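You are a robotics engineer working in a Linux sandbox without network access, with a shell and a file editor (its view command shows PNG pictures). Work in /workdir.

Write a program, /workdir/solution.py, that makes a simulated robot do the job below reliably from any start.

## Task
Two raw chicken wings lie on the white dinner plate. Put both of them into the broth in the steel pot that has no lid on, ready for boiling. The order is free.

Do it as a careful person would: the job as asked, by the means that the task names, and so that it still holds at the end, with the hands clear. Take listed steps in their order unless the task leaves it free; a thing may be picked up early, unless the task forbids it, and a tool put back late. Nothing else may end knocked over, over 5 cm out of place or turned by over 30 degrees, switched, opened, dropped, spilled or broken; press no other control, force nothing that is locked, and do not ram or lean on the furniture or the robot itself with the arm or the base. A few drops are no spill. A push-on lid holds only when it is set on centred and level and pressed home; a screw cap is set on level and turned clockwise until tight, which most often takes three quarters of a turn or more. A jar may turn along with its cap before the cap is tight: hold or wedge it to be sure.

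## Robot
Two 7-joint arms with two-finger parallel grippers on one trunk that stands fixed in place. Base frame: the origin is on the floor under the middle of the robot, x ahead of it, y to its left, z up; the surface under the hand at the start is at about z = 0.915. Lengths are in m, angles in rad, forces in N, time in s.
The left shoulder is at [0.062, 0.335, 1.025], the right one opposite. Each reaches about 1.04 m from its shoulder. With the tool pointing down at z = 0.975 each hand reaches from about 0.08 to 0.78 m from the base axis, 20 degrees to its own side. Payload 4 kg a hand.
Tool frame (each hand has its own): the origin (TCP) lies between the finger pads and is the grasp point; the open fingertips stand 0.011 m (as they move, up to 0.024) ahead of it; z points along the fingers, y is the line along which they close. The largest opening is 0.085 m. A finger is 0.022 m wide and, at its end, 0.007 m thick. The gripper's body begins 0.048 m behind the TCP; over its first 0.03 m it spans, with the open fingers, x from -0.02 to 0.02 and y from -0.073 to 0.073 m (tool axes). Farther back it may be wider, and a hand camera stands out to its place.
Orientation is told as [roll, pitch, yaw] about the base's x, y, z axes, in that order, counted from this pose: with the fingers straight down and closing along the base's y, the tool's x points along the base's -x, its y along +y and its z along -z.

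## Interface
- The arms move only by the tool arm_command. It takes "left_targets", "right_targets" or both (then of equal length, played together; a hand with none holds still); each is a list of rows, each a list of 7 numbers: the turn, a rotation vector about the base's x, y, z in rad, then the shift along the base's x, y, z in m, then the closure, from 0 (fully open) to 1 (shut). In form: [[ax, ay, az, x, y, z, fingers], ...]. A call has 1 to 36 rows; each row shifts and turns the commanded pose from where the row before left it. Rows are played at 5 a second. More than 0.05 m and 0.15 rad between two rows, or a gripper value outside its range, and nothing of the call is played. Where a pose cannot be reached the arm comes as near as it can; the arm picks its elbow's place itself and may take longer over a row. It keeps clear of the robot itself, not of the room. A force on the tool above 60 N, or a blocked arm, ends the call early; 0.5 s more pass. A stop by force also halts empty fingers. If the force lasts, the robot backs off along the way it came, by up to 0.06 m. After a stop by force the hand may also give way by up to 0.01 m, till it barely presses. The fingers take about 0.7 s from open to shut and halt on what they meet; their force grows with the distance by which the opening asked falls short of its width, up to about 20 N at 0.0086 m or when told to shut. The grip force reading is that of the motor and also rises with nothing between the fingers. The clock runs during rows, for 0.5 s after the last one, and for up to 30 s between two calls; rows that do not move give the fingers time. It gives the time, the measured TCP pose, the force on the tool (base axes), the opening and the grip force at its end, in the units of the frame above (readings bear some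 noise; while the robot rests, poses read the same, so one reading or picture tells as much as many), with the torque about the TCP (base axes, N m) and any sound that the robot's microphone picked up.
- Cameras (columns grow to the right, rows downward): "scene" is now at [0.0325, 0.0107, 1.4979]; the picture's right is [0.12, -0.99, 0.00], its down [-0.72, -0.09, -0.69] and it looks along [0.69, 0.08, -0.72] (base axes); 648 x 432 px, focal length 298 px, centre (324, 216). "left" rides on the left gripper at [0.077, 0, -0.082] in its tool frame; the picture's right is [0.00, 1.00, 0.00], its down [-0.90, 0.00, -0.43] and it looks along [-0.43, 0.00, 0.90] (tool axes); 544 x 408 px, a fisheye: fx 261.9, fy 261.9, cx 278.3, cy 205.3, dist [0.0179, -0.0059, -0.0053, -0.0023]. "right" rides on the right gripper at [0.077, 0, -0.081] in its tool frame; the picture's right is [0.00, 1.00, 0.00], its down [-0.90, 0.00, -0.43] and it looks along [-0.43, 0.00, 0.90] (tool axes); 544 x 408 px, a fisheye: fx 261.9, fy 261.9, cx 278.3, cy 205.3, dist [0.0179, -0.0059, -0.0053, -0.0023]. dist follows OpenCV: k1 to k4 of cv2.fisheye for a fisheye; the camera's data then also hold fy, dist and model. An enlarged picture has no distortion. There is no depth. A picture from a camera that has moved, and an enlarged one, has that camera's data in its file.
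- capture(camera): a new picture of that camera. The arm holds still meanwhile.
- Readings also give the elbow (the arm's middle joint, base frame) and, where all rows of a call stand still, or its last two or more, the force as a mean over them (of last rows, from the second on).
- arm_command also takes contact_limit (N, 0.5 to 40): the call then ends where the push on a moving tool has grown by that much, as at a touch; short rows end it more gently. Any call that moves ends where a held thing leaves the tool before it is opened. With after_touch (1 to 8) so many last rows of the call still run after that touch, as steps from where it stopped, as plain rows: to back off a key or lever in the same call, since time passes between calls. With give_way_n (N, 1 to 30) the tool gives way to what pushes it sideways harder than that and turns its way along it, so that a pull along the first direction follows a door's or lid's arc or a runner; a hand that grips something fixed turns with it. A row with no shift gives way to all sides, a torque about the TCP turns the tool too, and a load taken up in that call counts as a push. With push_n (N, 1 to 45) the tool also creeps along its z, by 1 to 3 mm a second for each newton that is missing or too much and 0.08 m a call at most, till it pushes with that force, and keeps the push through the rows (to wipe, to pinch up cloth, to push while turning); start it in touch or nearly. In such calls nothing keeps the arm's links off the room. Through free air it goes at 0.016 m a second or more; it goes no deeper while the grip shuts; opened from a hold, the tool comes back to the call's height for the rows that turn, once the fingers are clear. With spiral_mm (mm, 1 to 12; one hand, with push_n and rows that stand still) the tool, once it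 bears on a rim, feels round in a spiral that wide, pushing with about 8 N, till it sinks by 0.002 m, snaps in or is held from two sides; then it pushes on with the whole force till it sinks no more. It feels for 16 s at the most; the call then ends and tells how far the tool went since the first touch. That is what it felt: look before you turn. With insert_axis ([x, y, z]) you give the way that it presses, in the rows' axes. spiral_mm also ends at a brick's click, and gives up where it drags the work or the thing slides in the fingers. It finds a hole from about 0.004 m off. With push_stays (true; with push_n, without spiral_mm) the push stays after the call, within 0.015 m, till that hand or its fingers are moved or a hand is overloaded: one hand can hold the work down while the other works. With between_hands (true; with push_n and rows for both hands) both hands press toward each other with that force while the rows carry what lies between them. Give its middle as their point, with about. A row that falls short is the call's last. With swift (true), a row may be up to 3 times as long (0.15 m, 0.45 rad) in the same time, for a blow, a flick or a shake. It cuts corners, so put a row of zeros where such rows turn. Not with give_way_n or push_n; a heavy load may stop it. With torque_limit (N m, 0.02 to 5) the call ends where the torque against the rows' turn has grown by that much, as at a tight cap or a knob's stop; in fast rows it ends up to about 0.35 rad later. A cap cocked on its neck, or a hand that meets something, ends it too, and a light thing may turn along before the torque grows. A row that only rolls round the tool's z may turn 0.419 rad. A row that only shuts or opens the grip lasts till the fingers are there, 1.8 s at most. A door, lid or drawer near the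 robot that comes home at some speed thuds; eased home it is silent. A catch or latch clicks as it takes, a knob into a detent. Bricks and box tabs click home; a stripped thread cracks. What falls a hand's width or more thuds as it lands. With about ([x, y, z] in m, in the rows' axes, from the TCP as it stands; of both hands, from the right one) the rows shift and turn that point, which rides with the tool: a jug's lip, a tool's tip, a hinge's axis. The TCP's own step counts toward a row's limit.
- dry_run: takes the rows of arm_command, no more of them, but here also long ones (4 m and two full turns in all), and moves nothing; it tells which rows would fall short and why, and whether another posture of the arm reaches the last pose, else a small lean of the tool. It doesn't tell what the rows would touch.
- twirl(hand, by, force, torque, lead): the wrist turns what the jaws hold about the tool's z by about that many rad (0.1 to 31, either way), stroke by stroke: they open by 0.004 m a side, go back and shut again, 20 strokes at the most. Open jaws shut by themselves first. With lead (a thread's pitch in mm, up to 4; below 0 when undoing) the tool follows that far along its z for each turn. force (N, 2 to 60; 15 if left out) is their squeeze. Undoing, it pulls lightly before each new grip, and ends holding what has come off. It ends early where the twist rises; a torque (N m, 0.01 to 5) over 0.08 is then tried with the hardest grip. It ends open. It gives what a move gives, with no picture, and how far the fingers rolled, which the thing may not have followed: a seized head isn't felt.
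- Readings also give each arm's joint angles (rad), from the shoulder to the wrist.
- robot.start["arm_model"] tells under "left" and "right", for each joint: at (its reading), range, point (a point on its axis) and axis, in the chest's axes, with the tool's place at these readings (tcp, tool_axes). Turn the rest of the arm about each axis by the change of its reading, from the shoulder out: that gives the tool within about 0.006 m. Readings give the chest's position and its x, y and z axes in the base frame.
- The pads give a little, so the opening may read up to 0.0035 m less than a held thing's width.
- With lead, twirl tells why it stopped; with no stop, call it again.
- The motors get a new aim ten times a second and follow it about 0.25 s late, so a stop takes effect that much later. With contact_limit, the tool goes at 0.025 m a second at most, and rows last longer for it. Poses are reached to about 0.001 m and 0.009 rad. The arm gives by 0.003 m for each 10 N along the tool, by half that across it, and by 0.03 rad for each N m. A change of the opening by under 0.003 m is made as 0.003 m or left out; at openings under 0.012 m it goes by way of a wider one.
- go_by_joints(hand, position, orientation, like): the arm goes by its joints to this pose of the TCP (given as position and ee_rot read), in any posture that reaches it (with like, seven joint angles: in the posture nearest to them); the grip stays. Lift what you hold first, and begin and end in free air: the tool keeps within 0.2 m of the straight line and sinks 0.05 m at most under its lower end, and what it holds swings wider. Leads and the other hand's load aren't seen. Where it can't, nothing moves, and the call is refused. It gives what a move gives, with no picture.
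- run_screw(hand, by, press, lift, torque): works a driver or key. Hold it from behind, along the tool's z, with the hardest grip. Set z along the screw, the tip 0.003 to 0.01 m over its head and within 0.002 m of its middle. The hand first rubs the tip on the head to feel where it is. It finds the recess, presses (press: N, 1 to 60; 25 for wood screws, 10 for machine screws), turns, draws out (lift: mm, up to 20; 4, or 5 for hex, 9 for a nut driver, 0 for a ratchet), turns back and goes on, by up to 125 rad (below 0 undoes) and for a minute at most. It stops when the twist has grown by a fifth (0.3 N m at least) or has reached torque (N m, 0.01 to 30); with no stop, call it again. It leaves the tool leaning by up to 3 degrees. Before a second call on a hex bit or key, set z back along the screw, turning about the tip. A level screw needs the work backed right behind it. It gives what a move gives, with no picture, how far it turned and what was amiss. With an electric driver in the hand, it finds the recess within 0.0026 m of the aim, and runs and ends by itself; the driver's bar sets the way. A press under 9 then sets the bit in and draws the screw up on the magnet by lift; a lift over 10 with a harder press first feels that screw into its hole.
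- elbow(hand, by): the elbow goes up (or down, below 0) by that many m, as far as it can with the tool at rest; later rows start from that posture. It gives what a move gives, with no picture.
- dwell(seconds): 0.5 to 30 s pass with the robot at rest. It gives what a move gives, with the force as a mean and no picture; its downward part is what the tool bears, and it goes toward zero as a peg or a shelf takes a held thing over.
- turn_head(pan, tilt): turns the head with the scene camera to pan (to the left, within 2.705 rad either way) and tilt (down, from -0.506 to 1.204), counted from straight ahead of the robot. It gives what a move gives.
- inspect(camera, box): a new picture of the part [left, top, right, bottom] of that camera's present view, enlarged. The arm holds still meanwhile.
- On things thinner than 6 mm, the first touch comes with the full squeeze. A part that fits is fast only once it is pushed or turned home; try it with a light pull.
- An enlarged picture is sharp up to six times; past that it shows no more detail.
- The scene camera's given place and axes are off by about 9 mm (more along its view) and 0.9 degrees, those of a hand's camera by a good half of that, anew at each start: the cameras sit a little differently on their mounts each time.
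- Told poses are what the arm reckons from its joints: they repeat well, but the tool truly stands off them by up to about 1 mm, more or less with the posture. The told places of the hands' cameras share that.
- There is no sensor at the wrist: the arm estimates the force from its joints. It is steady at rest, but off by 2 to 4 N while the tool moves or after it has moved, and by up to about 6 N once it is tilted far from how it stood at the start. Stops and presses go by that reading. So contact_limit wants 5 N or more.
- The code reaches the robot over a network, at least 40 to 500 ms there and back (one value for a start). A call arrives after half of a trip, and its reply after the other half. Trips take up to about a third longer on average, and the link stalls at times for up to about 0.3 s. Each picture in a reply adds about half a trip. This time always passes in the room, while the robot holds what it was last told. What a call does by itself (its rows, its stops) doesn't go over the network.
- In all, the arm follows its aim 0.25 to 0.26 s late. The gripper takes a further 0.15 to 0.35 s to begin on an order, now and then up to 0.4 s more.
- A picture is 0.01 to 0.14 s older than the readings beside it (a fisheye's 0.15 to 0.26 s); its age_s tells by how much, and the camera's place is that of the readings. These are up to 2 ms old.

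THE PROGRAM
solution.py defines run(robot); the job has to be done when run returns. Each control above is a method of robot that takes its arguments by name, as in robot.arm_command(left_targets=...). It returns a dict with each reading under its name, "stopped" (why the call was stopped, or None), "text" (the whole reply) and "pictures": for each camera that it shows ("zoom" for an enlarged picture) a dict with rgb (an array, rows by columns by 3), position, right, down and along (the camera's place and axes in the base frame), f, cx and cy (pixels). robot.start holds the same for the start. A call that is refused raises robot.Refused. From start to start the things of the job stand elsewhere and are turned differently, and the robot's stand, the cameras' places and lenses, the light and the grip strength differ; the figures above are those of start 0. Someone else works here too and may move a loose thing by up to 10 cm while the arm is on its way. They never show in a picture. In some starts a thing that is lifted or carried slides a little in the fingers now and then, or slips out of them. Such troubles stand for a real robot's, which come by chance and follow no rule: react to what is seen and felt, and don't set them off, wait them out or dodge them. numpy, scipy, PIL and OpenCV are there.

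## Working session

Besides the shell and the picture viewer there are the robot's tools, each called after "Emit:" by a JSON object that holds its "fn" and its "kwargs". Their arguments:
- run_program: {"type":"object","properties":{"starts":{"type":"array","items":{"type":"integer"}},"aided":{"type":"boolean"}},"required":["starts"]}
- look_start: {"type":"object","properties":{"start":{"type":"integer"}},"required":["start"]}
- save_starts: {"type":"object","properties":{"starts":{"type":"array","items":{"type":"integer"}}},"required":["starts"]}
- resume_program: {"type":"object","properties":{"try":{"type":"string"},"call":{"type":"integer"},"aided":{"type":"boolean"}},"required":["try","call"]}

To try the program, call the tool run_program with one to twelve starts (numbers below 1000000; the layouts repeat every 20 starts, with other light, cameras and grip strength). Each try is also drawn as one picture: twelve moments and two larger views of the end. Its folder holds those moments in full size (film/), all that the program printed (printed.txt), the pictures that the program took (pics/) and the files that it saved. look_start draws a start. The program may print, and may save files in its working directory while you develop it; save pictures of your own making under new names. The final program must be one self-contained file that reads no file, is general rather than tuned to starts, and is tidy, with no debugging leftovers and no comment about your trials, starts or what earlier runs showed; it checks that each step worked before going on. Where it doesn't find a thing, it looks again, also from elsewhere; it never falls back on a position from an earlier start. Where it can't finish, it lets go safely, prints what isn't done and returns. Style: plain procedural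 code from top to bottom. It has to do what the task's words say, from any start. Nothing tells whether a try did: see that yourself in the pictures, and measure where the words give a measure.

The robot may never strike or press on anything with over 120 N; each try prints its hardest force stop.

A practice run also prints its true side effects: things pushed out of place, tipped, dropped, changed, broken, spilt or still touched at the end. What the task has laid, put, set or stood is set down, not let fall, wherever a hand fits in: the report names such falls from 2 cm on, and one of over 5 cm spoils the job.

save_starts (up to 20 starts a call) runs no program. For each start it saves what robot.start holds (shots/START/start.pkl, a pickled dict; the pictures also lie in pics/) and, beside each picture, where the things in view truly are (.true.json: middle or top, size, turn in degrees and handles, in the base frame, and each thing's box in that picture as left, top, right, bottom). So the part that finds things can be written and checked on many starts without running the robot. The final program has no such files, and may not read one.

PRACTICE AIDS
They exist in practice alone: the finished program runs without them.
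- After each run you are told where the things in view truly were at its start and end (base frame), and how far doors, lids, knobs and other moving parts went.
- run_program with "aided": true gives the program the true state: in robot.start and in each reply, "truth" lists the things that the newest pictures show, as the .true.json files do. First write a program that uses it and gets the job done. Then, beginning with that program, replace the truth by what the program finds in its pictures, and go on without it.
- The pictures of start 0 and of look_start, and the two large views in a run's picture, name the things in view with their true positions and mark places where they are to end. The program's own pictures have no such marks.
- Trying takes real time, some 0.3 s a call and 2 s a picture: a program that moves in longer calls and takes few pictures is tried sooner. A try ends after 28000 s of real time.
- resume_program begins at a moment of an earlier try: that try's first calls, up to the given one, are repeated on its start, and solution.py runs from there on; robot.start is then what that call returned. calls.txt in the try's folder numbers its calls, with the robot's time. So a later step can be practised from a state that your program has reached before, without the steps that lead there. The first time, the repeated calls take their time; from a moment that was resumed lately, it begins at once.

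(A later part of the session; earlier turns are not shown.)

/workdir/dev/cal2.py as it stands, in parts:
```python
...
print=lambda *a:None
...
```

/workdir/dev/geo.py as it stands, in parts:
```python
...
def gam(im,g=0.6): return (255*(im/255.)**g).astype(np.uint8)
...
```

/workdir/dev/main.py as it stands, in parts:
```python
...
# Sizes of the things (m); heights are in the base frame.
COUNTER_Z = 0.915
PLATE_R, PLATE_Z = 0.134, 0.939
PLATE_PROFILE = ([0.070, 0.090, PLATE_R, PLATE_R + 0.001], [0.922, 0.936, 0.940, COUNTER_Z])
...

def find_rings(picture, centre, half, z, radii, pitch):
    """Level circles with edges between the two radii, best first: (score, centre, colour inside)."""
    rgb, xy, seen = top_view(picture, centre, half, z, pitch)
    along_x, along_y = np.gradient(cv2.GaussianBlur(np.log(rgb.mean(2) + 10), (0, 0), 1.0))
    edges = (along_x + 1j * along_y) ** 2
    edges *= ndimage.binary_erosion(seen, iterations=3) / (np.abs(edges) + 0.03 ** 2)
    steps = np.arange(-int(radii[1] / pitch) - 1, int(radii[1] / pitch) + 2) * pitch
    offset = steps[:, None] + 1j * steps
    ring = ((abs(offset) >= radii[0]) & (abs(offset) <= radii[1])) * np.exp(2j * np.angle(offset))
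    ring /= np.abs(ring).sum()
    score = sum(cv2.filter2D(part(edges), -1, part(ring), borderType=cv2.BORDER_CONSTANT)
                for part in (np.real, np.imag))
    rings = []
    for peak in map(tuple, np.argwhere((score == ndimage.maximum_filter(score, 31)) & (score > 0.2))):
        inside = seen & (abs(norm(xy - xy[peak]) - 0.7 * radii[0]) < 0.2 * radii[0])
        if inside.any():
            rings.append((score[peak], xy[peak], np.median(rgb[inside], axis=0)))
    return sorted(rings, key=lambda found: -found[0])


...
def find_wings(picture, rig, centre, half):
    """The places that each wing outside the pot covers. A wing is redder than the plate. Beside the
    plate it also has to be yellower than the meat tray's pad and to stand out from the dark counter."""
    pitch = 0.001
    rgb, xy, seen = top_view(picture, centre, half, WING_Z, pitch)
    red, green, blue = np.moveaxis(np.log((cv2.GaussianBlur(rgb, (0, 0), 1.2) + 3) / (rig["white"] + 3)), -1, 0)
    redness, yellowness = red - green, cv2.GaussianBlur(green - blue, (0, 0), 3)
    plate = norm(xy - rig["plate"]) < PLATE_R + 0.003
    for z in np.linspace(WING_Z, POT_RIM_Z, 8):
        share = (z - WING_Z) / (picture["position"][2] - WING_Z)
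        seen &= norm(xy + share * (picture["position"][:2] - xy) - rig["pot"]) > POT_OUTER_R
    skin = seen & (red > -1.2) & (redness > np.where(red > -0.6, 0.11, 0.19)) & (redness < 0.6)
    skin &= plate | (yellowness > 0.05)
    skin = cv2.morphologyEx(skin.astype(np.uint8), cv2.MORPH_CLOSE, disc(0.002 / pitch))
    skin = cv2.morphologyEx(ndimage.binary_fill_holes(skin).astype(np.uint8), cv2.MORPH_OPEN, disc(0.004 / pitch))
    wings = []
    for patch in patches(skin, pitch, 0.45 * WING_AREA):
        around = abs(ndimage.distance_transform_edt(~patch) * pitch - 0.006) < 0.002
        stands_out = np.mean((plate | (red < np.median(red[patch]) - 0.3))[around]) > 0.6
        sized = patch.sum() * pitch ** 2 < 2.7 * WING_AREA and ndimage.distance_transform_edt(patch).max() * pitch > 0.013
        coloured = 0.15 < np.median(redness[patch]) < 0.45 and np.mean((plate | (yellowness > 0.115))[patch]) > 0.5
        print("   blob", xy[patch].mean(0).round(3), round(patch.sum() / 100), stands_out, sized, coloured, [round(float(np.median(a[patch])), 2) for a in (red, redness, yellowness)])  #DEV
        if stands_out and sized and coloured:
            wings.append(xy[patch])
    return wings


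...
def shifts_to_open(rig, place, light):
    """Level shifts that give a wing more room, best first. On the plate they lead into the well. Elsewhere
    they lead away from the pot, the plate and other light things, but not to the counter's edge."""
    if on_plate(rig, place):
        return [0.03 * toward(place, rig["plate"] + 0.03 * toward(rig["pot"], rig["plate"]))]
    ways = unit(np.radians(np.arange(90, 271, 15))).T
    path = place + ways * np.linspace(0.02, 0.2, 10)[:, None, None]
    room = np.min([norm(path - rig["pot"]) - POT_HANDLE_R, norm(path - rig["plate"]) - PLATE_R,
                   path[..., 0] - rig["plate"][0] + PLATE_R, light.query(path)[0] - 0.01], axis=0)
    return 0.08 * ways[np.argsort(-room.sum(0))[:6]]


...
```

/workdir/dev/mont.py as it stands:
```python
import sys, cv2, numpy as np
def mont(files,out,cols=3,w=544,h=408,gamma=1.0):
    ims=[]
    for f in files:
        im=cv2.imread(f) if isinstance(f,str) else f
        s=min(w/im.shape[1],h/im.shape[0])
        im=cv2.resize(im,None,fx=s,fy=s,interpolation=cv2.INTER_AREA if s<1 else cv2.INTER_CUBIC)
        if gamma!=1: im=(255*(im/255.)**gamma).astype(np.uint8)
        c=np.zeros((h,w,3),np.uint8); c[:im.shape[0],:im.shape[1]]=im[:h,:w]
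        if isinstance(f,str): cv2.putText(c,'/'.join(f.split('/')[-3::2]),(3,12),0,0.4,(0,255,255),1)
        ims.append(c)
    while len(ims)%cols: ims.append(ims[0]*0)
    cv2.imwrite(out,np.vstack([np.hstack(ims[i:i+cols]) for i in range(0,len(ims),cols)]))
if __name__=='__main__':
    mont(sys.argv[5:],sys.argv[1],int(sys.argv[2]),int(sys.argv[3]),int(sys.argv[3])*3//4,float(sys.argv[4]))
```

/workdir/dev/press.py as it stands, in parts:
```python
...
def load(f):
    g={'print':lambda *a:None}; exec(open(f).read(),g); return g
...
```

```bash
cd /workdir && python3 - <<'E'
import pickle,sys,numpy as np,cv2
sys.path.insert(0,'dev')
from mont import mont
L=pickle.load(open('runs/036_start106/log.pkl','rb'))
print(len(L))
ims=[]
for i in (0,1,2,3,4,5,6,7,8):
    im=L[i][0]['rgb'][...,::-1].copy(); cv2.putText(im,f'{i} {L[i][2].round(2)}',(3,14),0,0.5,(0,255,255),1); ims.append(im)
mont(ims,'dev/o.png',3,544,408)
E
ls dev; grep -h "plate ring" runs/0[123]*/trace.txt | awk '$3>0.6' | sed 's/.*\] \[//; s/\]//' | awk '{print int($1/10)*10}' | sort -n | uniq -c
```

```text
72
allblobs.py
blobs.pkl
blobs2.py
blobs3.py
build.sh
cal.py
cal2.py
chk.py
drops.py
endpots.py
final_v1.py
gap.py
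gap2.py
gb.py
geo.py
grips.py
last.py
lowlook.py
main.py
main_v1.py
main_v2.py
main_v3.py
main_v4.py
mont.py
o.png
off1.py
press.py
res.sh
shape.py
shifts.py
summ.py
t1.py
t2.py
t3.py
t4.py
t5.py
t6.py
t_drop.py
t_move.py
t_pin.py
t_resume.py
t_rig.py
t_see.py
tr.sh
tv.py
      7 130
     29 140
     89 150
     61 160
     61 170
    172 180
    270 190
    332 200
    296 210
    142 220
     76 230
     21 240
     18 250
```

View /workdir/dev/o.png

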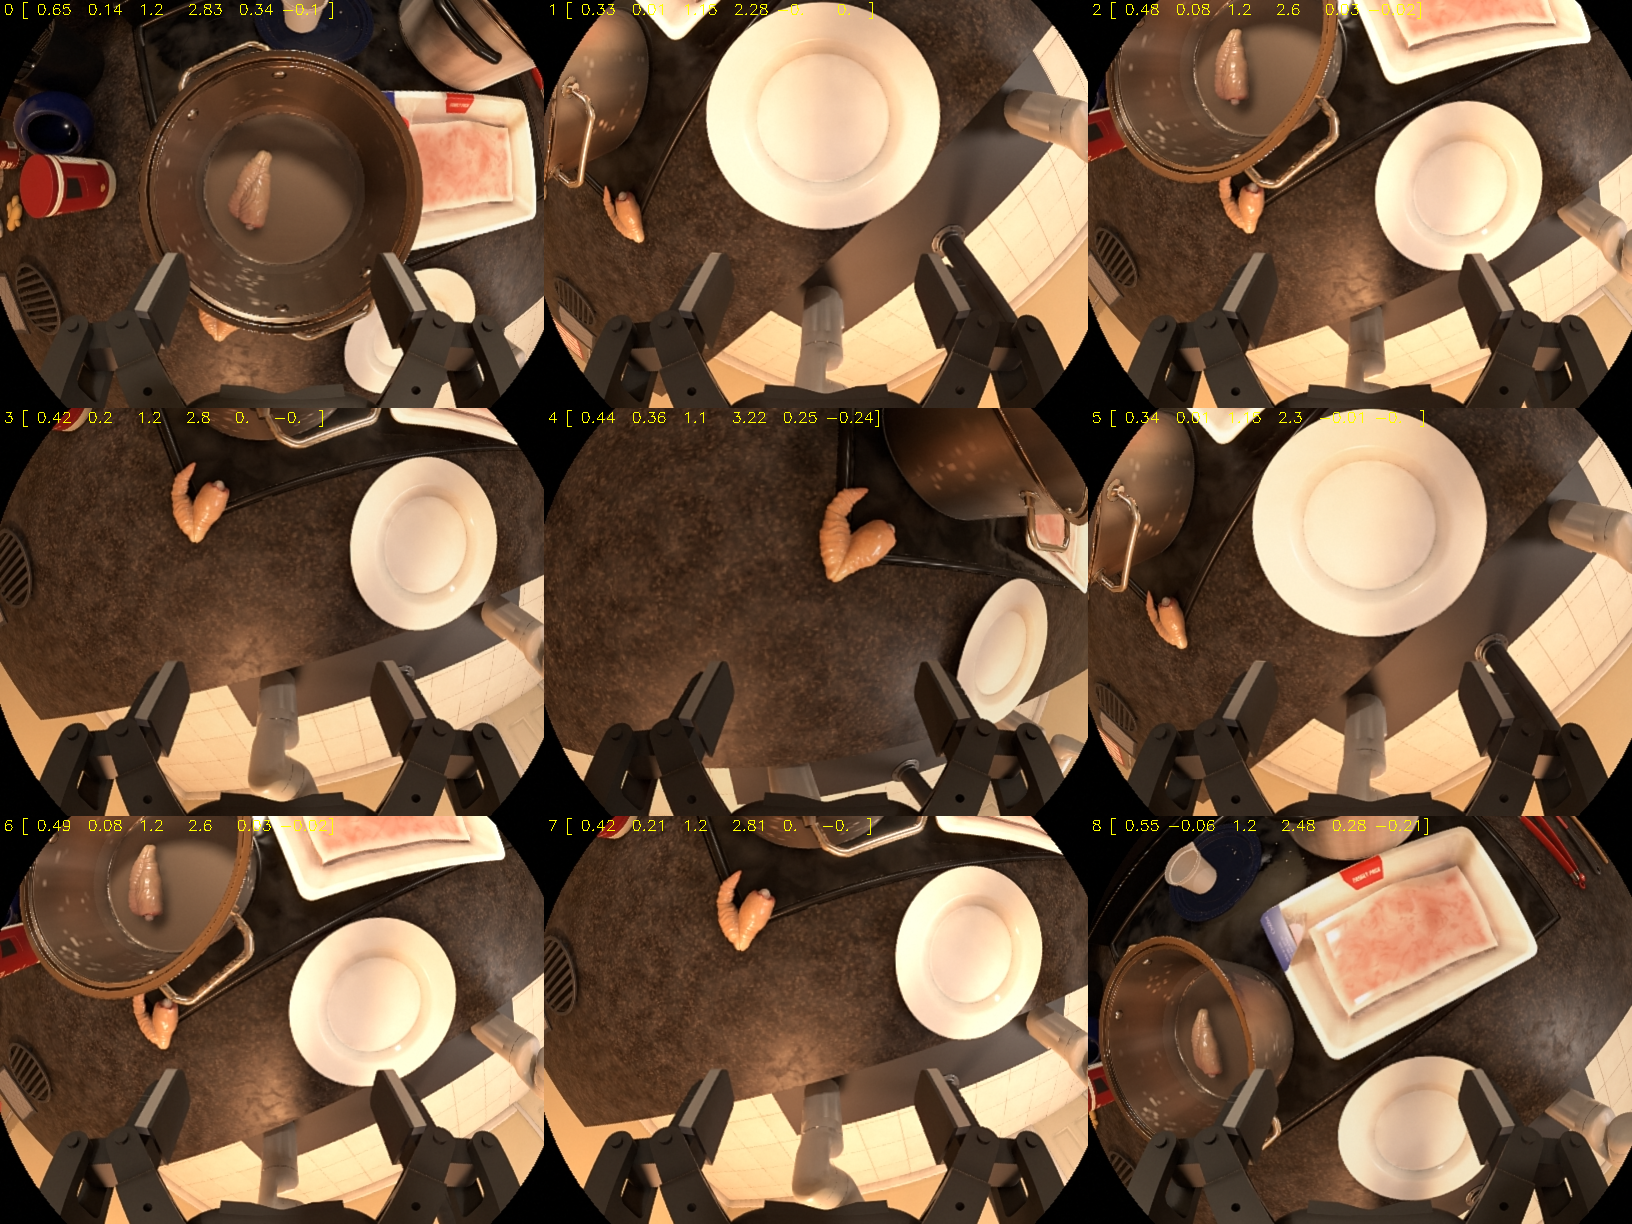

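```bash
cd /workdir && python3 - <<'E'
import glob,re,numpy as np
rows=[]
for f in sorted(glob.glob('runs/*/trace.txt')):
    w=[[float(x) for x in m.group(2).replace('.',' ').split()] for m in re.finditer(r'plate ring ([\d.]+) \[[^\]]*\] \[([^\]]*)\]',open(f).read()) if float(m.group(1))>0.6]
    if len(w)>2: rows.append((np.median(w[1:],0),np.max(w[1:],0),f.split('/')[1]))
rows.sort(key=lambda r:-r[0][0])
print(len(rows))
for r in rows[:14]+rows[-5:]: print(*r)
E
cat dev/allblobs.py | head -40; ls runs/*/log.pkl | wc -l; nproc
```

```text
103
[255. 235. 185.] [255. 252. 198.] 029_start102
[250. 216. 177.] [255. 243. 200.] 036_start106
[233. 197. 151.] [255. 223. 171.] 031_start104
[231.5 195.  148.5] [237. 200. 152.] 030_start104
[230. 189. 146.] [254. 214. 165.] 025_start102
[229. 179. 134.] [241. 189. 141.] 007_start20
[228.  188.5 145.5] [246. 203. 157.] 026_start102
[228.  187.5 144. ] [242. 198. 152.] 032_start102
[226.5 186.5 143.5] [249. 206. 161.] 033_start102
[226. 187. 144.] [245. 202. 156.] 020_start102
[225.5 185.  142.5] [234. 192. 148.] 034_start102
[223. 183. 141.] [246. 203. 156.] 022_start102
[219.5 177.5 136. ] [238. 193. 149.] 009_start23
[219. 174. 136.] [235. 188. 150.] 020_start106
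[155. 123.  96.] [178. 143. 111.] 025_start105
[153.5 122.   95. ] [165. 132. 103.] 032_start105
[151.5 120.   92. ] [167. 135. 104.] 033_start105
[151. 120.  86.] [170. 135.  97.] 024_start1
[150. 118.  91.] [164. 131. 101.] 022_start105
import pickle,sys,glob,time,numpy as np,cv2
sys.path.insert(0,'dev')
from mont import mont
from geo import gam
from multiprocessing import Pool
exec(open('dev/main.py').read())
import builtins
P=builtins.print
print=lambda *a:None
def one(d):
    out=[]
    L=pickle.load(open(d,'rb'))
    for i,(p,rig,pose) in enumerate(L):
        if 'in_pot' not in rig or pose[0]>0.6: continue
        p=corrected(p,rig['camera_error'])
        c=rig['plate']+[0.1,0.03]
        W=find_wings(p,rig,c,0.33)
        for w in W:
            m=w.mean(0)
            rgb,xy,seen=top_view(p,m,0.08,WING_Z,0.001)
            im=gam(rgb[...,::-1].astype(np.uint8),0.7).copy()
            k=np.round((w-xy[0,0])*1000).astype(int); k=k[((k>=0)&(k<161)).all(1)]
            mk=np.zeros(im.shape[:2],np.uint8); mk[tuple(k.T)]=1
            cv2.drawContours(im,cv2.findContours(mk,cv2.RETR_LIST,cv2.CHAIN_APPROX_NONE)[0],-1,(0,255,0),1)
            im=im[::-1,::-1].copy(); cv2.putText(im,f'{d[5:8]}_{d.split("start")[1][:2]} #{i} {len(w)//100}',(3,12),0,0.4,(0,255,255),1)
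            out.append((norm(m-rig['plate']),len(w)/100,im))
    return out
if __name__=='__main__':
    with Pool(4) as pool: R=sum(pool.map(one,[d for d in sorted(glob.glob('runs/0*/log.pkl')) if d>'runs/008']),[])
    P(len(R),'on plate areas',np.percentile([a for r,a,_ in R if r<0.07 and a<60],[0,5,50,95,100]))
    off=[im for r,a,im in R if r>0.11]
    P(len(off))
    keep=[];
    for im in off:
        if not any(np.abs(im[20:].astype(int)-k[20:]).mean()<14 for k in keep): keep.append(im)
    mont(keep[:77],'dev/o.png',11,161,161)
113
2
```

```bash
cd /workdir && cat > dev/gain.py <<'E'
"""wing finder on brightened pictures vs. the reference finder on the originals"""
import pickle,sys,glob,time,numpy as np,cv2,builtins
from multiprocessing import Pool
def load(f):
    g={}; exec(open(f).read(),g); g['print']=lambda *a:None; return g
REF=load('dev/main_v4.py'); NEW=load(sys.argv[1])
def key(w): return set(map(tuple,np.round(w*1000).astype(int)))
def one(d):
    out=[]
    L=pickle.load(open(d,'rb'))
    last=None; ref_white=None
    for i,(p,rig,pose) in enumerate(L):
        if 'in_pot' not in rig or pose[0]>0.6 or i>45: continue
        p=REF['corrected'](p,rig['camera_error'])
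        if abs(pose[2]-1.15)<0.005 and np.hypot(*(pose[:2]-rig['plate']))<0.06:
            last=p; pl=REF['find_plate'](p,rig['plate'],0.3,0.002)
            if pl is None: last=None; continue
            ref_white=pl[1]; whites={}
            for top in TOPS:
                g=1 if top==0 else top/ref_white[0]
                q=NEW['find_plate'](dict(p,rgb=np.clip(p['rgb']*float(g),0,255).astype(np.uint8)),rig['plate'],0.3,0.002)
                whites[top]=(g,None if q is None else q[1])
        if last is None or pose[2]<1.0: continue
        c=np.round(rig['plate']+[0.08,0.03],3)
        A=REF['find_wings'](p,dict(rig,white=ref_white),c,0.25)
        for top in TOPS:
            g,white=whites[top]
            if white is None: out.append((top,'noplate',0,d,i,None)); continue
            B=NEW['find_wings'](dict(p,rgb=np.clip(p['rgb']*float(g),0,255).astype(np.uint8)),dict(rig,white=white),c,0.25)
            KA,KB=[key(a) for a in A],[key(b) for b in B]
            for a,ka in zip(A,KA):
                iou=max([len(ka&kb)/len(ka|kb) for kb in KB]+[0])
                out.append((top,'on' if np.hypot(*(a.mean(0)-rig['plate']))<0.134 else 'off',iou,d,i,a.mean(0).round(3)))
            for b,kb in zip(B,KB):
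                if not any(len(ka&kb)>0.2*len(kb) for ka in KA): out.append((top,'extra',0,d,i,b.mean(0).round(3)))
    return out
TOPS=(0,255,290)
if __name__=='__main__':
    D=sorted(glob.glob('runs/03[234]*/log.pkl'))[::int(sys.argv[2]) if len(sys.argv)>2 else 1]
    with Pool(2) as pool: R=sum(pool.map(one,D),[])
    pickle.dump(R,open('dev/gain.pkl','wb'))
    for top in TOPS:
        for kind in ('on','off','extra','noplate'):
            v=np.array([r[2] for r in R if r[0]==top and r[1]==kind])
            if len(v): print(top,kind,len(v),'lost',(v<0.3).sum(),'poor',((v>=0.3)&(v<0.8)).sum(),'median',np.median(v).round(2))
E
time python3 dev/gain.py dev/main.py 2
```

```text
0 on 114 lost 0 poor 0 median 1.0
0 off 231 lost 0 poor 0 median 1.0
255 on 114 lost 0 poor 0 median 0.99
255 off 231 lost 1 poor 7 median 0.99
255 extra 1 lost 1 poor 0 median 0.0
290 on 114 lost 75 poor 39 median 0.0
290 off 231 lost 49 poor 13 median 0.93
290 extra 78 lost 78 poor 0 median 0.0
real	2m2.051s
user	3m32.964s
sys	0m27.742s
```

```bash
cd /workdir && python3 - <<'E'
p='dev/main.py'
s=open(p).read()
def rep(a,b):
    global s
    assert s.count(a)==1,(a,s.count(a))
    s=s.replace(a,b)
rep('''def find_rings(''','''def median_colour(pixels):
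    """The median colour of a surface. If its red is burnt out, that is judged from the dimmer parts."""
    colour = np.median(pixels, axis=0)
    dimmer = pixels[(pixels[:, 0] < 250) & (pixels[:, 1] > 0.7 * colour[1])]
    if colour[0] > 250 and len(dimmer) > 30:
        colour[0] = max(colour[0], colour[1] * np.percentile(dimmer[:, 0] / dimmer[:, 1], 20))
    return colour


def find_rings(''')
rep("xy[peak], np.median(rgb[inside], axis=0)))","xy[peak], median_colour(rgb[inside])))")
open(p,'w').write(s)
E
sed -i 's/^TOPS=.*/TOPS=(270,290,320)/' dev/gain.py; time python3 dev/gain.py dev/main.py 2
python3 - <<'E'
import pickle,numpy as np
g={}; exec(open('/workdir/dev/main.py').read(),g); g['print']=lambda *a:None
for d in ('036_start106','029_start102'):
  L=pickle.load(open(f'/workdir/runs/{d}/log.pkl','rb'))
  for i,(p,rig,pose) in enumerate(L[:22]):
    p=g['corrected'](p,rig['camera_error'])
    if abs(pose[2]-1.15)<0.005:
        pl=g['find_plate'](p,rig['plate'],0.3,0.002)
        if pl: white=pl[1]; print(d,i,'white',white.round(), (white[0]/white[1]).round(3))
    elif i and pose[0]<0.6: print('    ',i,[(w.mean(0).round(3),len(w)//100) for w in g['find_wings'](p,dict(rig,white=white),np.array([0.45,0.15]),0.25)])
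E
```

```text
270 on 114 lost 1 poor 1 median 0.93
270 off 231 lost 9 poor 10 median 0.98
270 extra 27 lost 27 poor 0 median 0.0
290 on 114 lost 4 poor 1 median 0.91
290 off 231 lost 9 poor 11 median 0.98
290 extra 46 lost 46 poor 0 median 0.0
320 on 114 lost 31 poor 26 median 0.79
320 off 231 lost 15 poor 8 median 0.97
320 extra 53 lost 53 poor 0 median 0.0
036_start106 1 white [267. 228. 188.] 1.169
     2 []
     3 [(array([0.518, 0.283]), 48)]
     4 [(array([0.519, 0.289]), 48)]
036_start106 5 white [249. 215. 176.] 1.158
     6 []
     7 []
     8 []
     9 [(array([0.509, 0.279]), 41)]
     10 [(array([0.517, 0.287]), 50)]
036_start106 11 white [265. 226. 185.] 1.174
     12 [(array([0.513, 0.368]), 50)]
     13 [(array([0.511, 0.37 ]), 45)]
     14 []
036_start106 16 white [235. 203. 167.] 1.157
     17 [(array([0.518, 0.369]), 57)]
     18 [(array([0.51 , 0.371]), 46)]
     19 []
036_start106 21 white [260. 222. 183.] 1.17
029_start102 0 white [276. 244. 192.] 1.132
     1 [(array([0.288, 0.114]), 107), (array([0.525, 0.07 ]), 44)]
029_start102 2 white [267. 235. 185.] 1.135
     3 [(array([0.527, 0.125]), 45)]
029_start102 4 white [267. 235. 185.] 1.136
     5 [(array([0.488, 0.156]), 59)]
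     6 [(array([0.476, 0.168]), 50)]
029_start102 7 white [245. 208. 168.] 1.176
     8 [(array([0.479, 0.165]), 57)]
     9 [(array([0.476, 0.169]), 51)]
     10 [(array([0.477, 0.176]), 46)]
real	2m17.773s
user	3m54.568s
sys	0m37.589s
```

```bash
cd /workdir && python3 - <<'E'
import pickle,numpy as np,cv2
A=pickle.load(open('runs/035_start106/log.pkl','rb')); B=pickle.load(open('runs/036_start106/log.pkl','rb'))
for i in (1,2):
    a,b=[cv2.GaussianBlur(L[i][0]['rgb'].astype(np.float32),(0,0),2) for L in (A,B)]
    print(A[i][2].round(3),B[i][2].round(3))
    flat=np.abs(cv2.Laplacian(a.mean(2),-1,ksize=3))<1.0
    for c in range(3):
        print('rgb'[c],[(v,int(np.median(b[...,c][m]))) for v in range(20,250,20) for m in [flat&(abs(a[...,c]-v)<2)] if m.sum()>20])
E
```

```text
[ 3.330e-01  1.100e-02  1.151e+00  2.283e+00  6.000e-03 -1.000e-03] [ 3.340e-01  1.000e-02  1.150e+00  2.283e+00 -1.000e-03  2.000e-03]
r [(20, 35), (40, 64), (60, 93), (80, 122), (100, 148), (120, 176), (140, 202), (160, 232), (180, 252), (200, 254), (220, 254)]
g [(20, 34), (40, 63), (60, 92), (80, 122), (100, 156), (120, 179), (140, 204), (160, 231), (180, 252)]
b [(20, 34), (40, 63), (60, 92), (80, 124), (100, 155), (120, 178), (140, 211)]
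[ 0.485  0.074  1.201  2.602  0.025 -0.026] [ 0.485  0.076  1.199  2.599  0.033 -0.022]
r [(20, 33), (40, 58), (60, 86), (80, 114), (100, 142), (120, 167), (140, 189), (160, 218), (180, 243), (200, 254), (220, 254), (240, 254)]
g [(20, 31), (40, 58), (60, 85), (80, 113), (100, 138), (120, 168), (140, 190), (160, 218), (180, 243)]
b [(20, 31), (40, 58), (60, 84), (80, 113), (100, 147), (120, 170), (140, 195)]
```

```bash
cd /workdir && sed -i 's/(pixels\[:, 0\] < 250) \& (pixels\[:, 1\] > 0.7/(pixels[:, 0] < 240) \& (pixels[:, 1] > 0.7/; s/if colour\[0\] > 250 and len(dimmer) > 30/if colour[0] > 240 and len(dimmer) > 30/' dev/main.py && grep -n -A7 "def median_colour" dev/main.py
cat > dev/br.py <<'E'
import pickle,numpy as np,sys
g={}; exec(open('/workdir/dev/main.py').read(),g); g['print']=lambda *a:None
for d in ('036_start106','029_start102'):
  L=pickle.load(open(f'/workdir/runs/{d}/log.pkl','rb'))
  for i,(p,rig,pose) in enumerate(L[:32]):
    p=g['corrected'](p,rig['camera_error'])
    if abs(pose[2]-1.15)<0.005:
        pl=g['find_plate'](p,rig['plate'],0.3,0.002)
        if pl: white=pl[1]; print(d,i,'white',white.round(), (white[0]/white[1]).round(3), [(w.mean(0).round(3),len(w)//100) for w in g['find_wings'](p,dict(rig,white=white),rig['plate'],0.2)])
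    elif i and pose[0]<0.6: print('    ',i,pose[:3].round(2),[(w.mean(0).round(3),len(w)//100) for w in g['find_wings'](p,dict(rig,white=white),np.array([0.45,0.15]),0.3)])
E
python3 dev/br.py
```

```text
249:def median_colour(pixels):
250-    """The median colour of a surface. If its red is burnt out, that is judged from the dimmer parts."""
251-    colour = np.median(pixels, axis=0)
252-    dimmer = pixels[(pixels[:, 0] < 240) & (pixels[:, 1] > 0.7 * colour[1])]
253-    if colour[0] > 240 and len(dimmer) > 30:
254-        colour[0] = max(colour[0], colour[1] * np.percentile(dimmer[:, 0] / dimmer[:, 1], 20))
255-    return colour
256-
036_start106 1 white [268. 228. 188.] 1.176 []
     2 [0.48 0.08 1.2 ] []
     3 [0.42 0.2  1.2 ] [(array([0.518, 0.283]), 48)]
     4 [0.44 0.36 1.1 ] [(array([0.519, 0.289]), 48)]
036_start106 5 white [252. 215. 176.] 1.174 []
     6 [0.49 0.08 1.2 ] []
     7 [0.42 0.21 1.2 ] []
     8 [ 0.55 -0.06  1.2 ] []
     9 [0.37 0.14 1.07] [(array([ 0.21 , -0.119]), 21), (array([0.509, 0.279]), 41)]
     10 [0.43 0.35 1.1 ] [(array([ 0.199, -0.067]), 23), (array([0.518, 0.287]), 50)]
036_start106 11 white [266. 226. 185.] 1.179 []
     12 [0.48 0.08 1.2 ] [(array([0.51 , 0.372]), 56)]
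     13 [0.42 0.2  1.2 ] []
     14 [ 0.55 -0.05  1.2 ] []
036_start106 16 white [235. 203. 167.] 1.157 []
     17 [0.49 0.07 1.2 ] []
     18 [0.42 0.2  1.2 ] []
     19 [ 0.55 -0.06  1.2 ] []
036_start106 21 white [261. 222. 183.] 1.176 []
     22 [0.49 0.08 1.2 ] [(array([0.509, 0.372]), 55)]
     23 [0.42 0.2  1.2 ] [(array([0.507, 0.375]), 52)]
     24 [0.51 0.42 1.07] []
036_start106 25 white [251. 214. 175.] 1.173 []
     26 [0.48 0.07 1.2 ] []
     27 [0.42 0.2  1.2 ] []
     28 [ 0.55 -0.06  1.2 ] []
036_start106 30 white [236. 204. 168.] 1.155 [(array([0.195, 0.076]), 98)]
     31 [0.2  0.12 1.07] []
029_start102 0 white [275. 244. 192.] 1.13 [(array([0.265, 0.073]), 72), (array([0.523, 0.065]), 48)]
     1 [0.42 0.05 1.1 ] [(array([0.525, 0.07 ]), 44)]
029_start102 2 white [266. 235. 185.] 1.133 [(array([0.266, 0.074]), 75), (array([0.524, 0.105]), 31)]
     3 [0.41 0.12 1.1 ] [(array([0.527, 0.125]), 45)]
029_start102 4 white [266. 235. 185.] 1.133 [(array([0.277, 0.08 ]), 95)]
     5 [0.49 0.03 1.2 ] [(array([0.489, 0.156]), 59)]
     6 [0.39 0.19 1.1 ] [(array([ 0.191, -0.123]), 18), (array([0.476, 0.168]), 50)]
029_start102 7 white [245. 208. 168.] 1.176 []
     8 [0.49 0.03 1.2 ] [(array([0.479, 0.165]), 57)]
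     9 [0.38 0.21 1.1 ] [(array([0.476, 0.169]), 51)]
     10 [0.5  0.18 1.  ] [(array([0.477, 0.176]), 46)]
```

```bash
cd /workdir && python3 - <<'E'
p='dev/main.py'
s=open(p).read()
def rep(a,b):
    global s
    assert s.count(a)==1,(a,s.count(a))
    s=s.replace(a,b)
rep('''    skin &= plate | (yellowness > 0.05)
''','''    ground = ndimage.grey_opening(cv2.GaussianBlur(red, (0, 0), 4), round(0.08 / pitch))
    skin &= plate | ((yellowness > 0.05) & (red > ground + 0.45))
''')
open(p,'w').write(s)
E
python3 dev/br.py; sed -i 's/^TOPS=.*/TOPS=(0,270)/' dev/gain.py; time python3 dev/gain.py dev/main.py 1
```

```text
036_start106 1 white [268. 228. 188.] 1.176 []
     2 [0.48 0.08 1.2 ] [(array([0.519, 0.275]), 48)]
     3 [0.42 0.2  1.2 ] [(array([0.519, 0.283]), 48)]
     4 [0.44 0.36 1.1 ] [(array([0.519, 0.289]), 47)]
036_start106 5 white [252. 215. 176.] 1.174 []
     6 [0.49 0.08 1.2 ] [(array([0.519, 0.276]), 48)]
     7 [0.42 0.21 1.2 ] [(array([0.519, 0.282]), 48)]
     8 [ 0.55 -0.06  1.2 ] []
     9 [0.37 0.14 1.07] [(array([0.509, 0.278]), 40)]
     10 [0.43 0.35 1.1 ] [(array([0.519, 0.287]), 48)]
036_start106 11 white [266. 226. 185.] 1.179 []
     12 [0.48 0.08 1.2 ] [(array([0.51 , 0.371]), 53)]
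     13 [0.42 0.2  1.2 ] [(array([0.507, 0.375]), 50)]
     14 [ 0.55 -0.05  1.2 ] []
036_start106 16 white [235. 203. 167.] 1.157 []
     17 [0.49 0.07 1.2 ] [(array([0.511, 0.371]), 53)]
     18 [0.42 0.2  1.2 ] [(array([0.507, 0.376]), 50)]
     19 [ 0.55 -0.06  1.2 ] []
036_start106 21 white [261. 222. 183.] 1.176 []
     22 [0.49 0.08 1.2 ] [(array([0.509, 0.372]), 53)]
     23 [0.42 0.2  1.2 ] [(array([0.507, 0.375]), 50)]
     24 [0.51 0.42 1.07] [(array([0.508, 0.377]), 45)]
036_start106 25 white [251. 214. 175.] 1.173 []
     26 [0.48 0.07 1.2 ] [(array([0.508, 0.372]), 52)]
     27 [0.42 0.2  1.2 ] [(array([0.506, 0.377]), 50)]
     28 [ 0.55 -0.06  1.2 ] []
036_start106 30 white [236. 204. 168.] 1.155 []
     31 [0.2  0.12 1.07] [(array([0.205, 0.148]), 50), (array([0.731, 0.405]), 25)]
029_start102 0 white [275. 244. 192.] 1.13 [(array([0.523, 0.065]), 48)]
     1 [0.42 0.05 1.1 ] [(array([0.525, 0.07 ]), 44)]
029_start102 2 white [266. 235. 185.] 1.133 [(array([0.524, 0.105]), 31)]
     3 [0.41 0.12 1.1 ] [(array([0.527, 0.125]), 45)]
029_start102 4 white [266. 235. 185.] 1.133 []
     5 [0.49 0.03 1.2 ] [(array([0.489, 0.156]), 59)]
     6 [0.39 0.19 1.1 ] [(array([0.477, 0.167]), 49)]
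029_start102 7 white [245. 208. 168.] 1.176 []
     8 [0.49 0.03 1.2 ] [(array([0.481, 0.164]), 51)]
     9 [0.38 0.21 1.1 ] [(array([0.477, 0.168]), 50)]
     10 [0.5  0.18 1.  ] [(array([0.478, 0.175]), 44)]
0 on 275 lost 0 poor 0 median 1.0
0 off 385 lost 3 poor 8 median 1.0
0 extra 7 lost 7 poor 0 median 0.0
270 on 275 lost 3 poor 9 median 0.91
270 off 385 lost 3 poor 26 median 0.97
270 extra 11 lost 11 poor 0 median 0.0
real	3m57.269s
user	6m30.150s
sys	0m46.359s
```

```bash
cd /workdir && python3 - <<'E'
import pickle,sys,numpy as np,cv2
sys.path.insert(0,'dev')
from mont import mont
from geo import gam
g={}; exec(open('/workdir/dev/main.py').read(),g); g['print']=lambda *a:None
R=pickle.load(open('dev/gain.pkl','rb'))
ims=[]
for top,kind,iou,d,i,m in R:
    if iou<0.3 or (top==0 and iou<0.8):
        print(top,kind,round(iou,2),d,i,m)
        p,rig,pose=pickle.load(open(d,'rb'))[i]
        p=g['corrected'](p,rig['camera_error'])
        rgb,xy,seen=g['top_view'](p,m,0.1,0.938,0.001)
        im=gam(rgb[::-1,::-1,::-1].astype(np.uint8),0.8).copy()
        cv2.putText(im,f'{top} {kind} {iou:.2f} {m}',(3,12),0,0.38,(0,255,255),1); ims.append(im)
mont(ims,'dev/o.png',8,201,201)
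E
python3 - <<'E'
import json,glob
for f in sorted(glob.glob('/workdir/shots/*/pics/*scene.true.json'))[:20]:
    t=json.load(open(f)); t=t if isinstance(t,list) else t.get('things',t)
    print(f.split('/')[3],[(x.get('name'),x.get('middle')) for x in t if 'plate' in x.get('name','')])
E
```

```text
0 off 0.61 runs/032_start102/log.pkl 17 [0.477 0.04 ]
0 off 0.75 runs/032_start102/log.pkl 18 [0.451 0.074]
0 off 0.77 runs/032_start102/log.pkl 19 [0.45  0.078]
0 extra 0 runs/032_start104/log.pkl 16 [0.344 0.1  ]
0 extra 0 runs/032_start104/log.pkl 16 [ 0.386 -0.014]
270 extra 0 runs/032_start104/log.pkl 16 [0.344 0.1  ]
270 extra 0 runs/032_start104/log.pkl 16 [ 0.388 -0.016]
0 off 0.74 runs/032_start105/log.pkl 17 [0.504 0.019]
0 off 0.75 runs/032_start105/log.pkl 18 [0.505 0.018]
0 extra 0 runs/032_start106/log.pkl 10 [0.413 0.012]
0 extra 0 runs/032_start106/log.pkl 10 [ 0.48  -0.026]
270 on 0 runs/033_start102/log.pkl 8 [ 0.422 -0.022]
0 extra 0 runs/033_start102/log.pkl 26 [0.354 0.013]
270 extra 0 runs/033_start103/log.pkl 27 [ 0.209 -0.011]
0 off 0.61 runs/033_start104/log.pkl 15 [ 0.491 -0.016]
0 off 0.63 runs/033_start104/log.pkl 16 [ 0.491 -0.014]
0 off 0.78 runs/033_start104/log.pkl 17 [0.473 0.012]
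270 extra 0 runs/033_start106/log.pkl 16 [0.243 0.12 ]
0 extra 0 runs/034_start101/log.pkl 8 [ 0.567 -0.086]
270 extra 0 runs/034_start101/log.pkl 8 [ 0.566 -0.087]
0 off 0 runs/034_start101/log.pkl 16 [ 0.564 -0.082]
270 off 0 runs/034_start101/log.pkl 16 [ 0.564 -0.082]
0 extra 0 runs/034_start101/log.pkl 18 [ 0.555 -0.088]
270 extra 0 runs/034_start101/log.pkl 18 [ 0.555 -0.089]
0 off 0 runs/034_start101/log.pkl 20 [ 0.554 -0.091]
270 off 0 runs/034_start101/log.pkl 20 [ 0.554 -0.091]
0 off 0 runs/034_start101/log.pkl 21 [ 0.56  -0.083]
270 off 0 runs/034_start101/log.pkl 21 [ 0.56  -0.083]
270 extra 0 runs/034_start103/log.pkl 18 [0.537 0.219]
270 on 0 runs/034_start104/log.pkl 10 [ 0.386 -0.064]
270 on 0.0 runs/034_start105/log.pkl 4 [ 0.412 -0.068]
270 extra 0 runs/034_start106/log.pkl 14 [0.219 0.235]
270 extra 0 runs/034_start106/log.pkl 16 [0.25  0.126]
270 extra 0 runs/034_start107/log.pkl 38 [0.536 0.082]
270 extra 0 runs/034_start107/log.pkl 42 [0.539 0.096]
0 [('dinner plate', None)]
1 [('dinner plate', None)]
10 [('dinner plate', None)]
11 [('dinner plate', None)]
12 [('dinner plate', None)]
13 [('dinner plate', None)]
14 [('dinner plate', None)]
15 [('dinner plate', None)]
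16 [('dinner plate', None)]
17 [('dinner plate', None)]
18 [('dinner plate', None)]
19 [('dinner plate', None)]
2 [('dinner plate', None)]
3 [('dinner plate', None)]
4 [('dinner plate', None)]
5 [('dinner plate', None)]
6 [('dinner plate', None)]
7 [('dinner plate', None)]
8 [('dinner plate', None)]
9 [('dinner plate', None)]
```

View /workdir/dev/o.png

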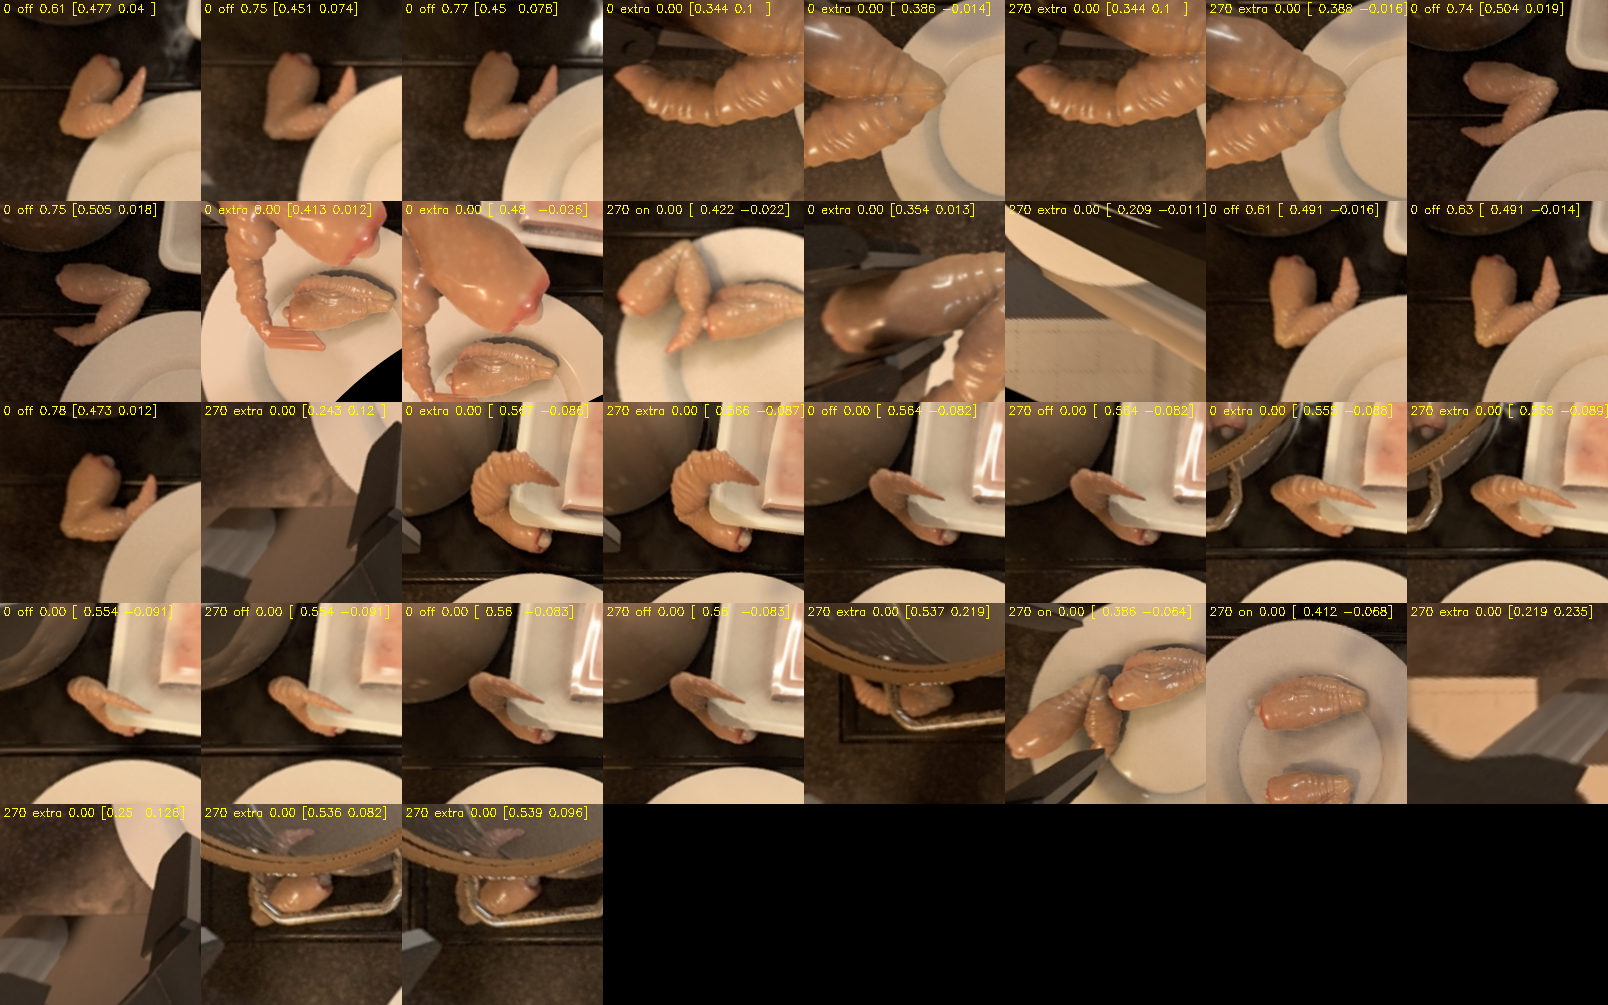

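```bash
cd /workdir && python3 - <<'E'
p='dev/main.py'
s=open(p).read()
def rep(a,b):
    global s
    assert s.count(a)==1,(a,s.count(a))
    s=s.replace(a,b)
rep('''    ground = ndimage.grey_opening(cv2.GaussianBlur(red, (0, 0), 4), round(0.08 / pitch))
    skin &= plate | ((yellowness > 0.05) & (red > ground + 0.45))
''','''    counter = np.where(plate | (blue > -0.35), red.min(), cv2.GaussianBlur(red, (0, 0), 4))
    counter = ndimage.grey_opening(counter, round(0.08 / pitch))
    skin &= plate | ((yellowness > 0.05) & (red > counter + 0.45) & (xy[..., 0] > COUNTER_FRONT_X))
''')
rep('''COUNTER_Z = 0.915
''','''COUNTER_Z, COUNTER_FRONT_X = 0.915, 0.26
''')
rep('''path[..., 0] - rig["plate"][0] + PLATE_R, light''','''path[..., 0] - COUNTER_FRONT_X, light''')
open(p,'w').write(s)
E
python3 dev/br.py | grep -v white | head -40; time python3 dev/gain.py dev/main.py 1; python3 - <<'E'
import pickle
for r in pickle.load(open('/workdir/dev/gain.pkl','rb')):
    if r[2]<0.3 or (r[0]==0 and r[2]<0.8): print(r)
E
grep -h "plate ring" runs/0[01]*/trace.txt | awk '$3>0.6' | sed 's/.*ring [0-9.]* \[ *//; s/\].*//' | awk '{printf "%.2f %.2f\n",$1,$2}' | sort | uniq -c | sort -rn | head
```

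```text
     2 [0.48 0.08 1.2 ] [(array([0.519, 0.275]), 49)]
     3 [0.42 0.2  1.2 ] [(array([0.519, 0.283]), 48)]
     4 [0.44 0.36 1.1 ] [(array([0.519, 0.289]), 47)]
     6 [0.49 0.08 1.2 ] [(array([0.519, 0.276]), 49)]
     7 [0.42 0.21 1.2 ] [(array([0.519, 0.282]), 48)]
     8 [ 0.55 -0.06  1.2 ] [(array([0.343, 0.138]), 43)]
     9 [0.37 0.14 1.07] [(array([0.509, 0.278]), 40)]
     10 [0.43 0.35 1.1 ] [(array([0.519, 0.287]), 49)]
     12 [0.48 0.08 1.2 ] [(array([0.51 , 0.371]), 53)]
     13 [0.42 0.2  1.2 ] [(array([0.507, 0.374]), 51)]
     14 [ 0.55 -0.05  1.2 ] [(array([0.34, 0.14]), 40)]
     17 [0.49 0.07 1.2 ] [(array([0.511, 0.37 ]), 55)]
     18 [0.42 0.2  1.2 ] [(array([0.507, 0.375]), 51)]
     19 [ 0.55 -0.06  1.2 ] [(array([0.344, 0.14 ]), 43)]
     22 [0.49 0.08 1.2 ] [(array([0.509, 0.372]), 53)]
     23 [0.42 0.2  1.2 ] [(array([0.507, 0.375]), 50)]
     24 [0.51 0.42 1.07] [(array([0.508, 0.376]), 46)]
     26 [0.48 0.07 1.2 ] [(array([0.508, 0.372]), 54)]
     27 [0.42 0.2  1.2 ] [(array([0.506, 0.376]), 51)]
     28 [ 0.55 -0.06  1.2 ] [(array([0.34 , 0.137]), 43)]
     31 [0.2  0.12 1.07] [(array([0.731, 0.405]), 25)]
     1 [0.42 0.05 1.1 ] [(array([0.525, 0.07 ]), 44)]
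     3 [0.41 0.12 1.1 ] [(array([0.527, 0.125]), 45)]
     5 [0.49 0.03 1.2 ] [(array([0.489, 0.156]), 59)]
     6 [0.39 0.19 1.1 ] [(array([0.477, 0.167]), 49)]
     8 [0.49 0.03 1.2 ] [(array([0.481, 0.164]), 51)]
     9 [0.38 0.21 1.1 ] [(array([0.477, 0.168]), 50)]
     10 [0.5  0.18 1.  ] [(array([0.477, 0.175]), 45)]
0 on 275 lost 0 poor 0 median 1.0
0 off 385 lost 2 poor 4 median 1.0
270 on 275 lost 7 poor 2 median 0.91
270 off 385 lost 2 poor 22 median 0.97
270 extra 10 lost 10 poor 0 median 0.0
(0, 'off', 0, 'runs/032_start102/log.pkl', 24, array([0.255, 0.093]))
(270, 'off', 0, 'runs/032_start102/log.pkl', 24, array([0.255, 0.093]))
(0, 'off', 0, 'runs/032_start102/log.pkl', 25, array([0.25 , 0.094]))
(270, 'off', 0, 'runs/032_start102/log.pkl', 25, array([0.25 , 0.094]))
(0, 'off', 0.4764386989157631, 'runs/032_start102/log.pkl', 26, array([0.258, 0.152]))
(0, 'off', 0.5070476190476191, 'runs/032_start102/log.pkl', 27, array([0.262, 0.155]))
(0, 'off', 0.45022673288706544, 'runs/032_start102/log.pkl', 28, array([0.256, 0.152]))
(0, 'off', 0.49709369913973495, 'runs/032_start102/log.pkl', 29, array([0.259, 0.152]))
(270, 'on', 0.0, 'runs/032_start104/log.pkl', 8, array([0.386, 0.004]))
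(270, 'extra', 0, 'runs/032_start106/log.pkl', 9, array([0.295, 0.137]))
(270, 'extra', 0, 'runs/032_start107/log.pkl', 9, array([0.314, 0.047]))
(270, 'on', 0, 'runs/033_start102/log.pkl', 8, array([ 0.422, -0.022]))
(270, 'on', 0, 'runs/033_start102/log.pkl', 9, array([ 0.421, -0.021]))
(270, 'on', 0, 'runs/033_start102/log.pkl', 10, array([ 0.422, -0.022]))
(270, 'extra', 0, 'runs/033_start106/log.pkl', 16, array([0.278, 0.121]))
(270, 'extra', 0, 'runs/034_start101/log.pkl', 14, array([ 0.563, -0.082]))
(270, 'extra', 0, 'runs/034_start101/log.pkl', 21, array([0.294, 0.025]))
(270, 'on', 0, 'runs/034_start102/log.pkl', 8, array([ 0.416, -0.02 ]))
(270, 'extra', 0, 'runs/034_start103/log.pkl', 18, array([0.538, 0.219]))
(270, 'on', 0, 'runs/034_start104/log.pkl', 10, array([ 0.386, -0.064]))
(270, 'on', 0.0, 'runs/034_start105/log.pkl', 4, array([ 0.412, -0.068]))
(270, 'extra', 0, 'runs/034_start106/log.pkl', 16, array([0.28 , 0.117]))
(270, 'extra', 0, 'runs/034_start107/log.pkl', 14, array([0.288, 0.033]))
(270, 'extra', 0, 'runs/034_start107/log.pkl', 38, array([0.537, 0.084]))
(270, 'extra', 0, 'runs/034_start107/log.pkl', 42, array([0.539, 0.096]))
    200 0.36 -0.07
    167 0.36 -0.12
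    133 0.36 -0.02
     17 0.35 -0.12
     16 0.37 -0.02
      9 0.38 -0.02
      8 0.37 -0.06
      8 0.36 -0.01
      7 0.36 -0.11
      6 0.26 -0.09
real	3m3.129s
user	5m6.509s
sys	0m36.875s
```

```bash
cd /workdir && sed -i 's/^COUNTER_Z, COUNTER_FRONT_X = 0.915, 0.26/COUNTER_Z, COUNTER_FRONT_X = 0.915, 0.22/' dev/main.py && python3 - <<'E'
import pickle,glob,numpy as np
g={}; exec(open('/workdir/dev/main.py').read(),g); g['print']=lambda *a:None
norm=g['norm']
out=[]
for d in sorted(glob.glob('runs/0[0-3]*/log.pkl'))[20::2]:
    L=pickle.load(open(d,'rb'))
    for i,(p,rig,pose) in enumerate(L[:14]):
        if 'in_pot' in rig and abs(pose[2]-1.15)<0.005 and np.hypot(*(pose[:2]-rig['plate']))<0.06:
            p=g['corrected'](p,rig['camera_error'])
            pl=g['find_plate'](p,rig['plate'],0.3,0.002)
            if pl is None or pl[1][0]>235: continue
            row=[]
            for top in (260,280,300):
                k=top/pl[1][0]
                rgb,xy,seen=g['top_view'](dict(p,rgb=np.clip(p['rgb']*float(k),0,255).astype(np.uint8)),pl[0],0.15,0.939,0.002)
                px=rgb[seen&(abs(norm(xy-pl[0])-0.7*0.13)<0.2*0.13)]
                c=np.median(px,0)
                for lim,gl,pc in ((240,0.7,20),(250,0.7,35),(250,0.78,35),(250,0.78,50),(250,0.82,50)):
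                    dm=px[(px[:,0]<lim)&(px[:,1]>gl*c[1])]
                    row.append(np.log(max(c[0],c[1]*np.percentile(dm[:,0]/dm[:,1],pc) if len(dm)>30 else 0)/top))
            out.append(row)
out=np.array(out).reshape(len(out),3,5)
print(len(out))
for t in range(3):
    print((260,280,300)[t]); print(np.percentile(out[:,t],[0,5,50,95,100],axis=0).round(3))
E
```

```text
102
260
[[-0.019 -0.019 -0.019 -0.019 -0.019]
 [-0.019 -0.019 -0.019 -0.019 -0.019]
 [-0.019 -0.019 -0.019 -0.012 -0.014]
 [-0.019 -0.009 -0.01  -0.002 -0.001]
 [-0.01   0.006  0.011  0.022  0.024]]
280
[[-0.068 -0.058 -0.061 -0.05  -0.053]
 [-0.065 -0.053 -0.057 -0.045 -0.05 ]
 [-0.048 -0.031 -0.04  -0.024 -0.029]
 [-0.025 -0.014 -0.015 -0.003 -0.008]
 [-0.016 -0.005 -0.004  0.003  0.005]]
300
[[-0.072 -0.064 -0.066 -0.059 -0.062]
 [-0.064 -0.056 -0.062 -0.052 -0.06 ]
 [-0.046 -0.038 -0.047 -0.036 -0.045]
 [-0.023 -0.01  -0.018 -0.01  -0.022]
 [ 0.023  0.017 -0.008  0.003 -0.012]]
```

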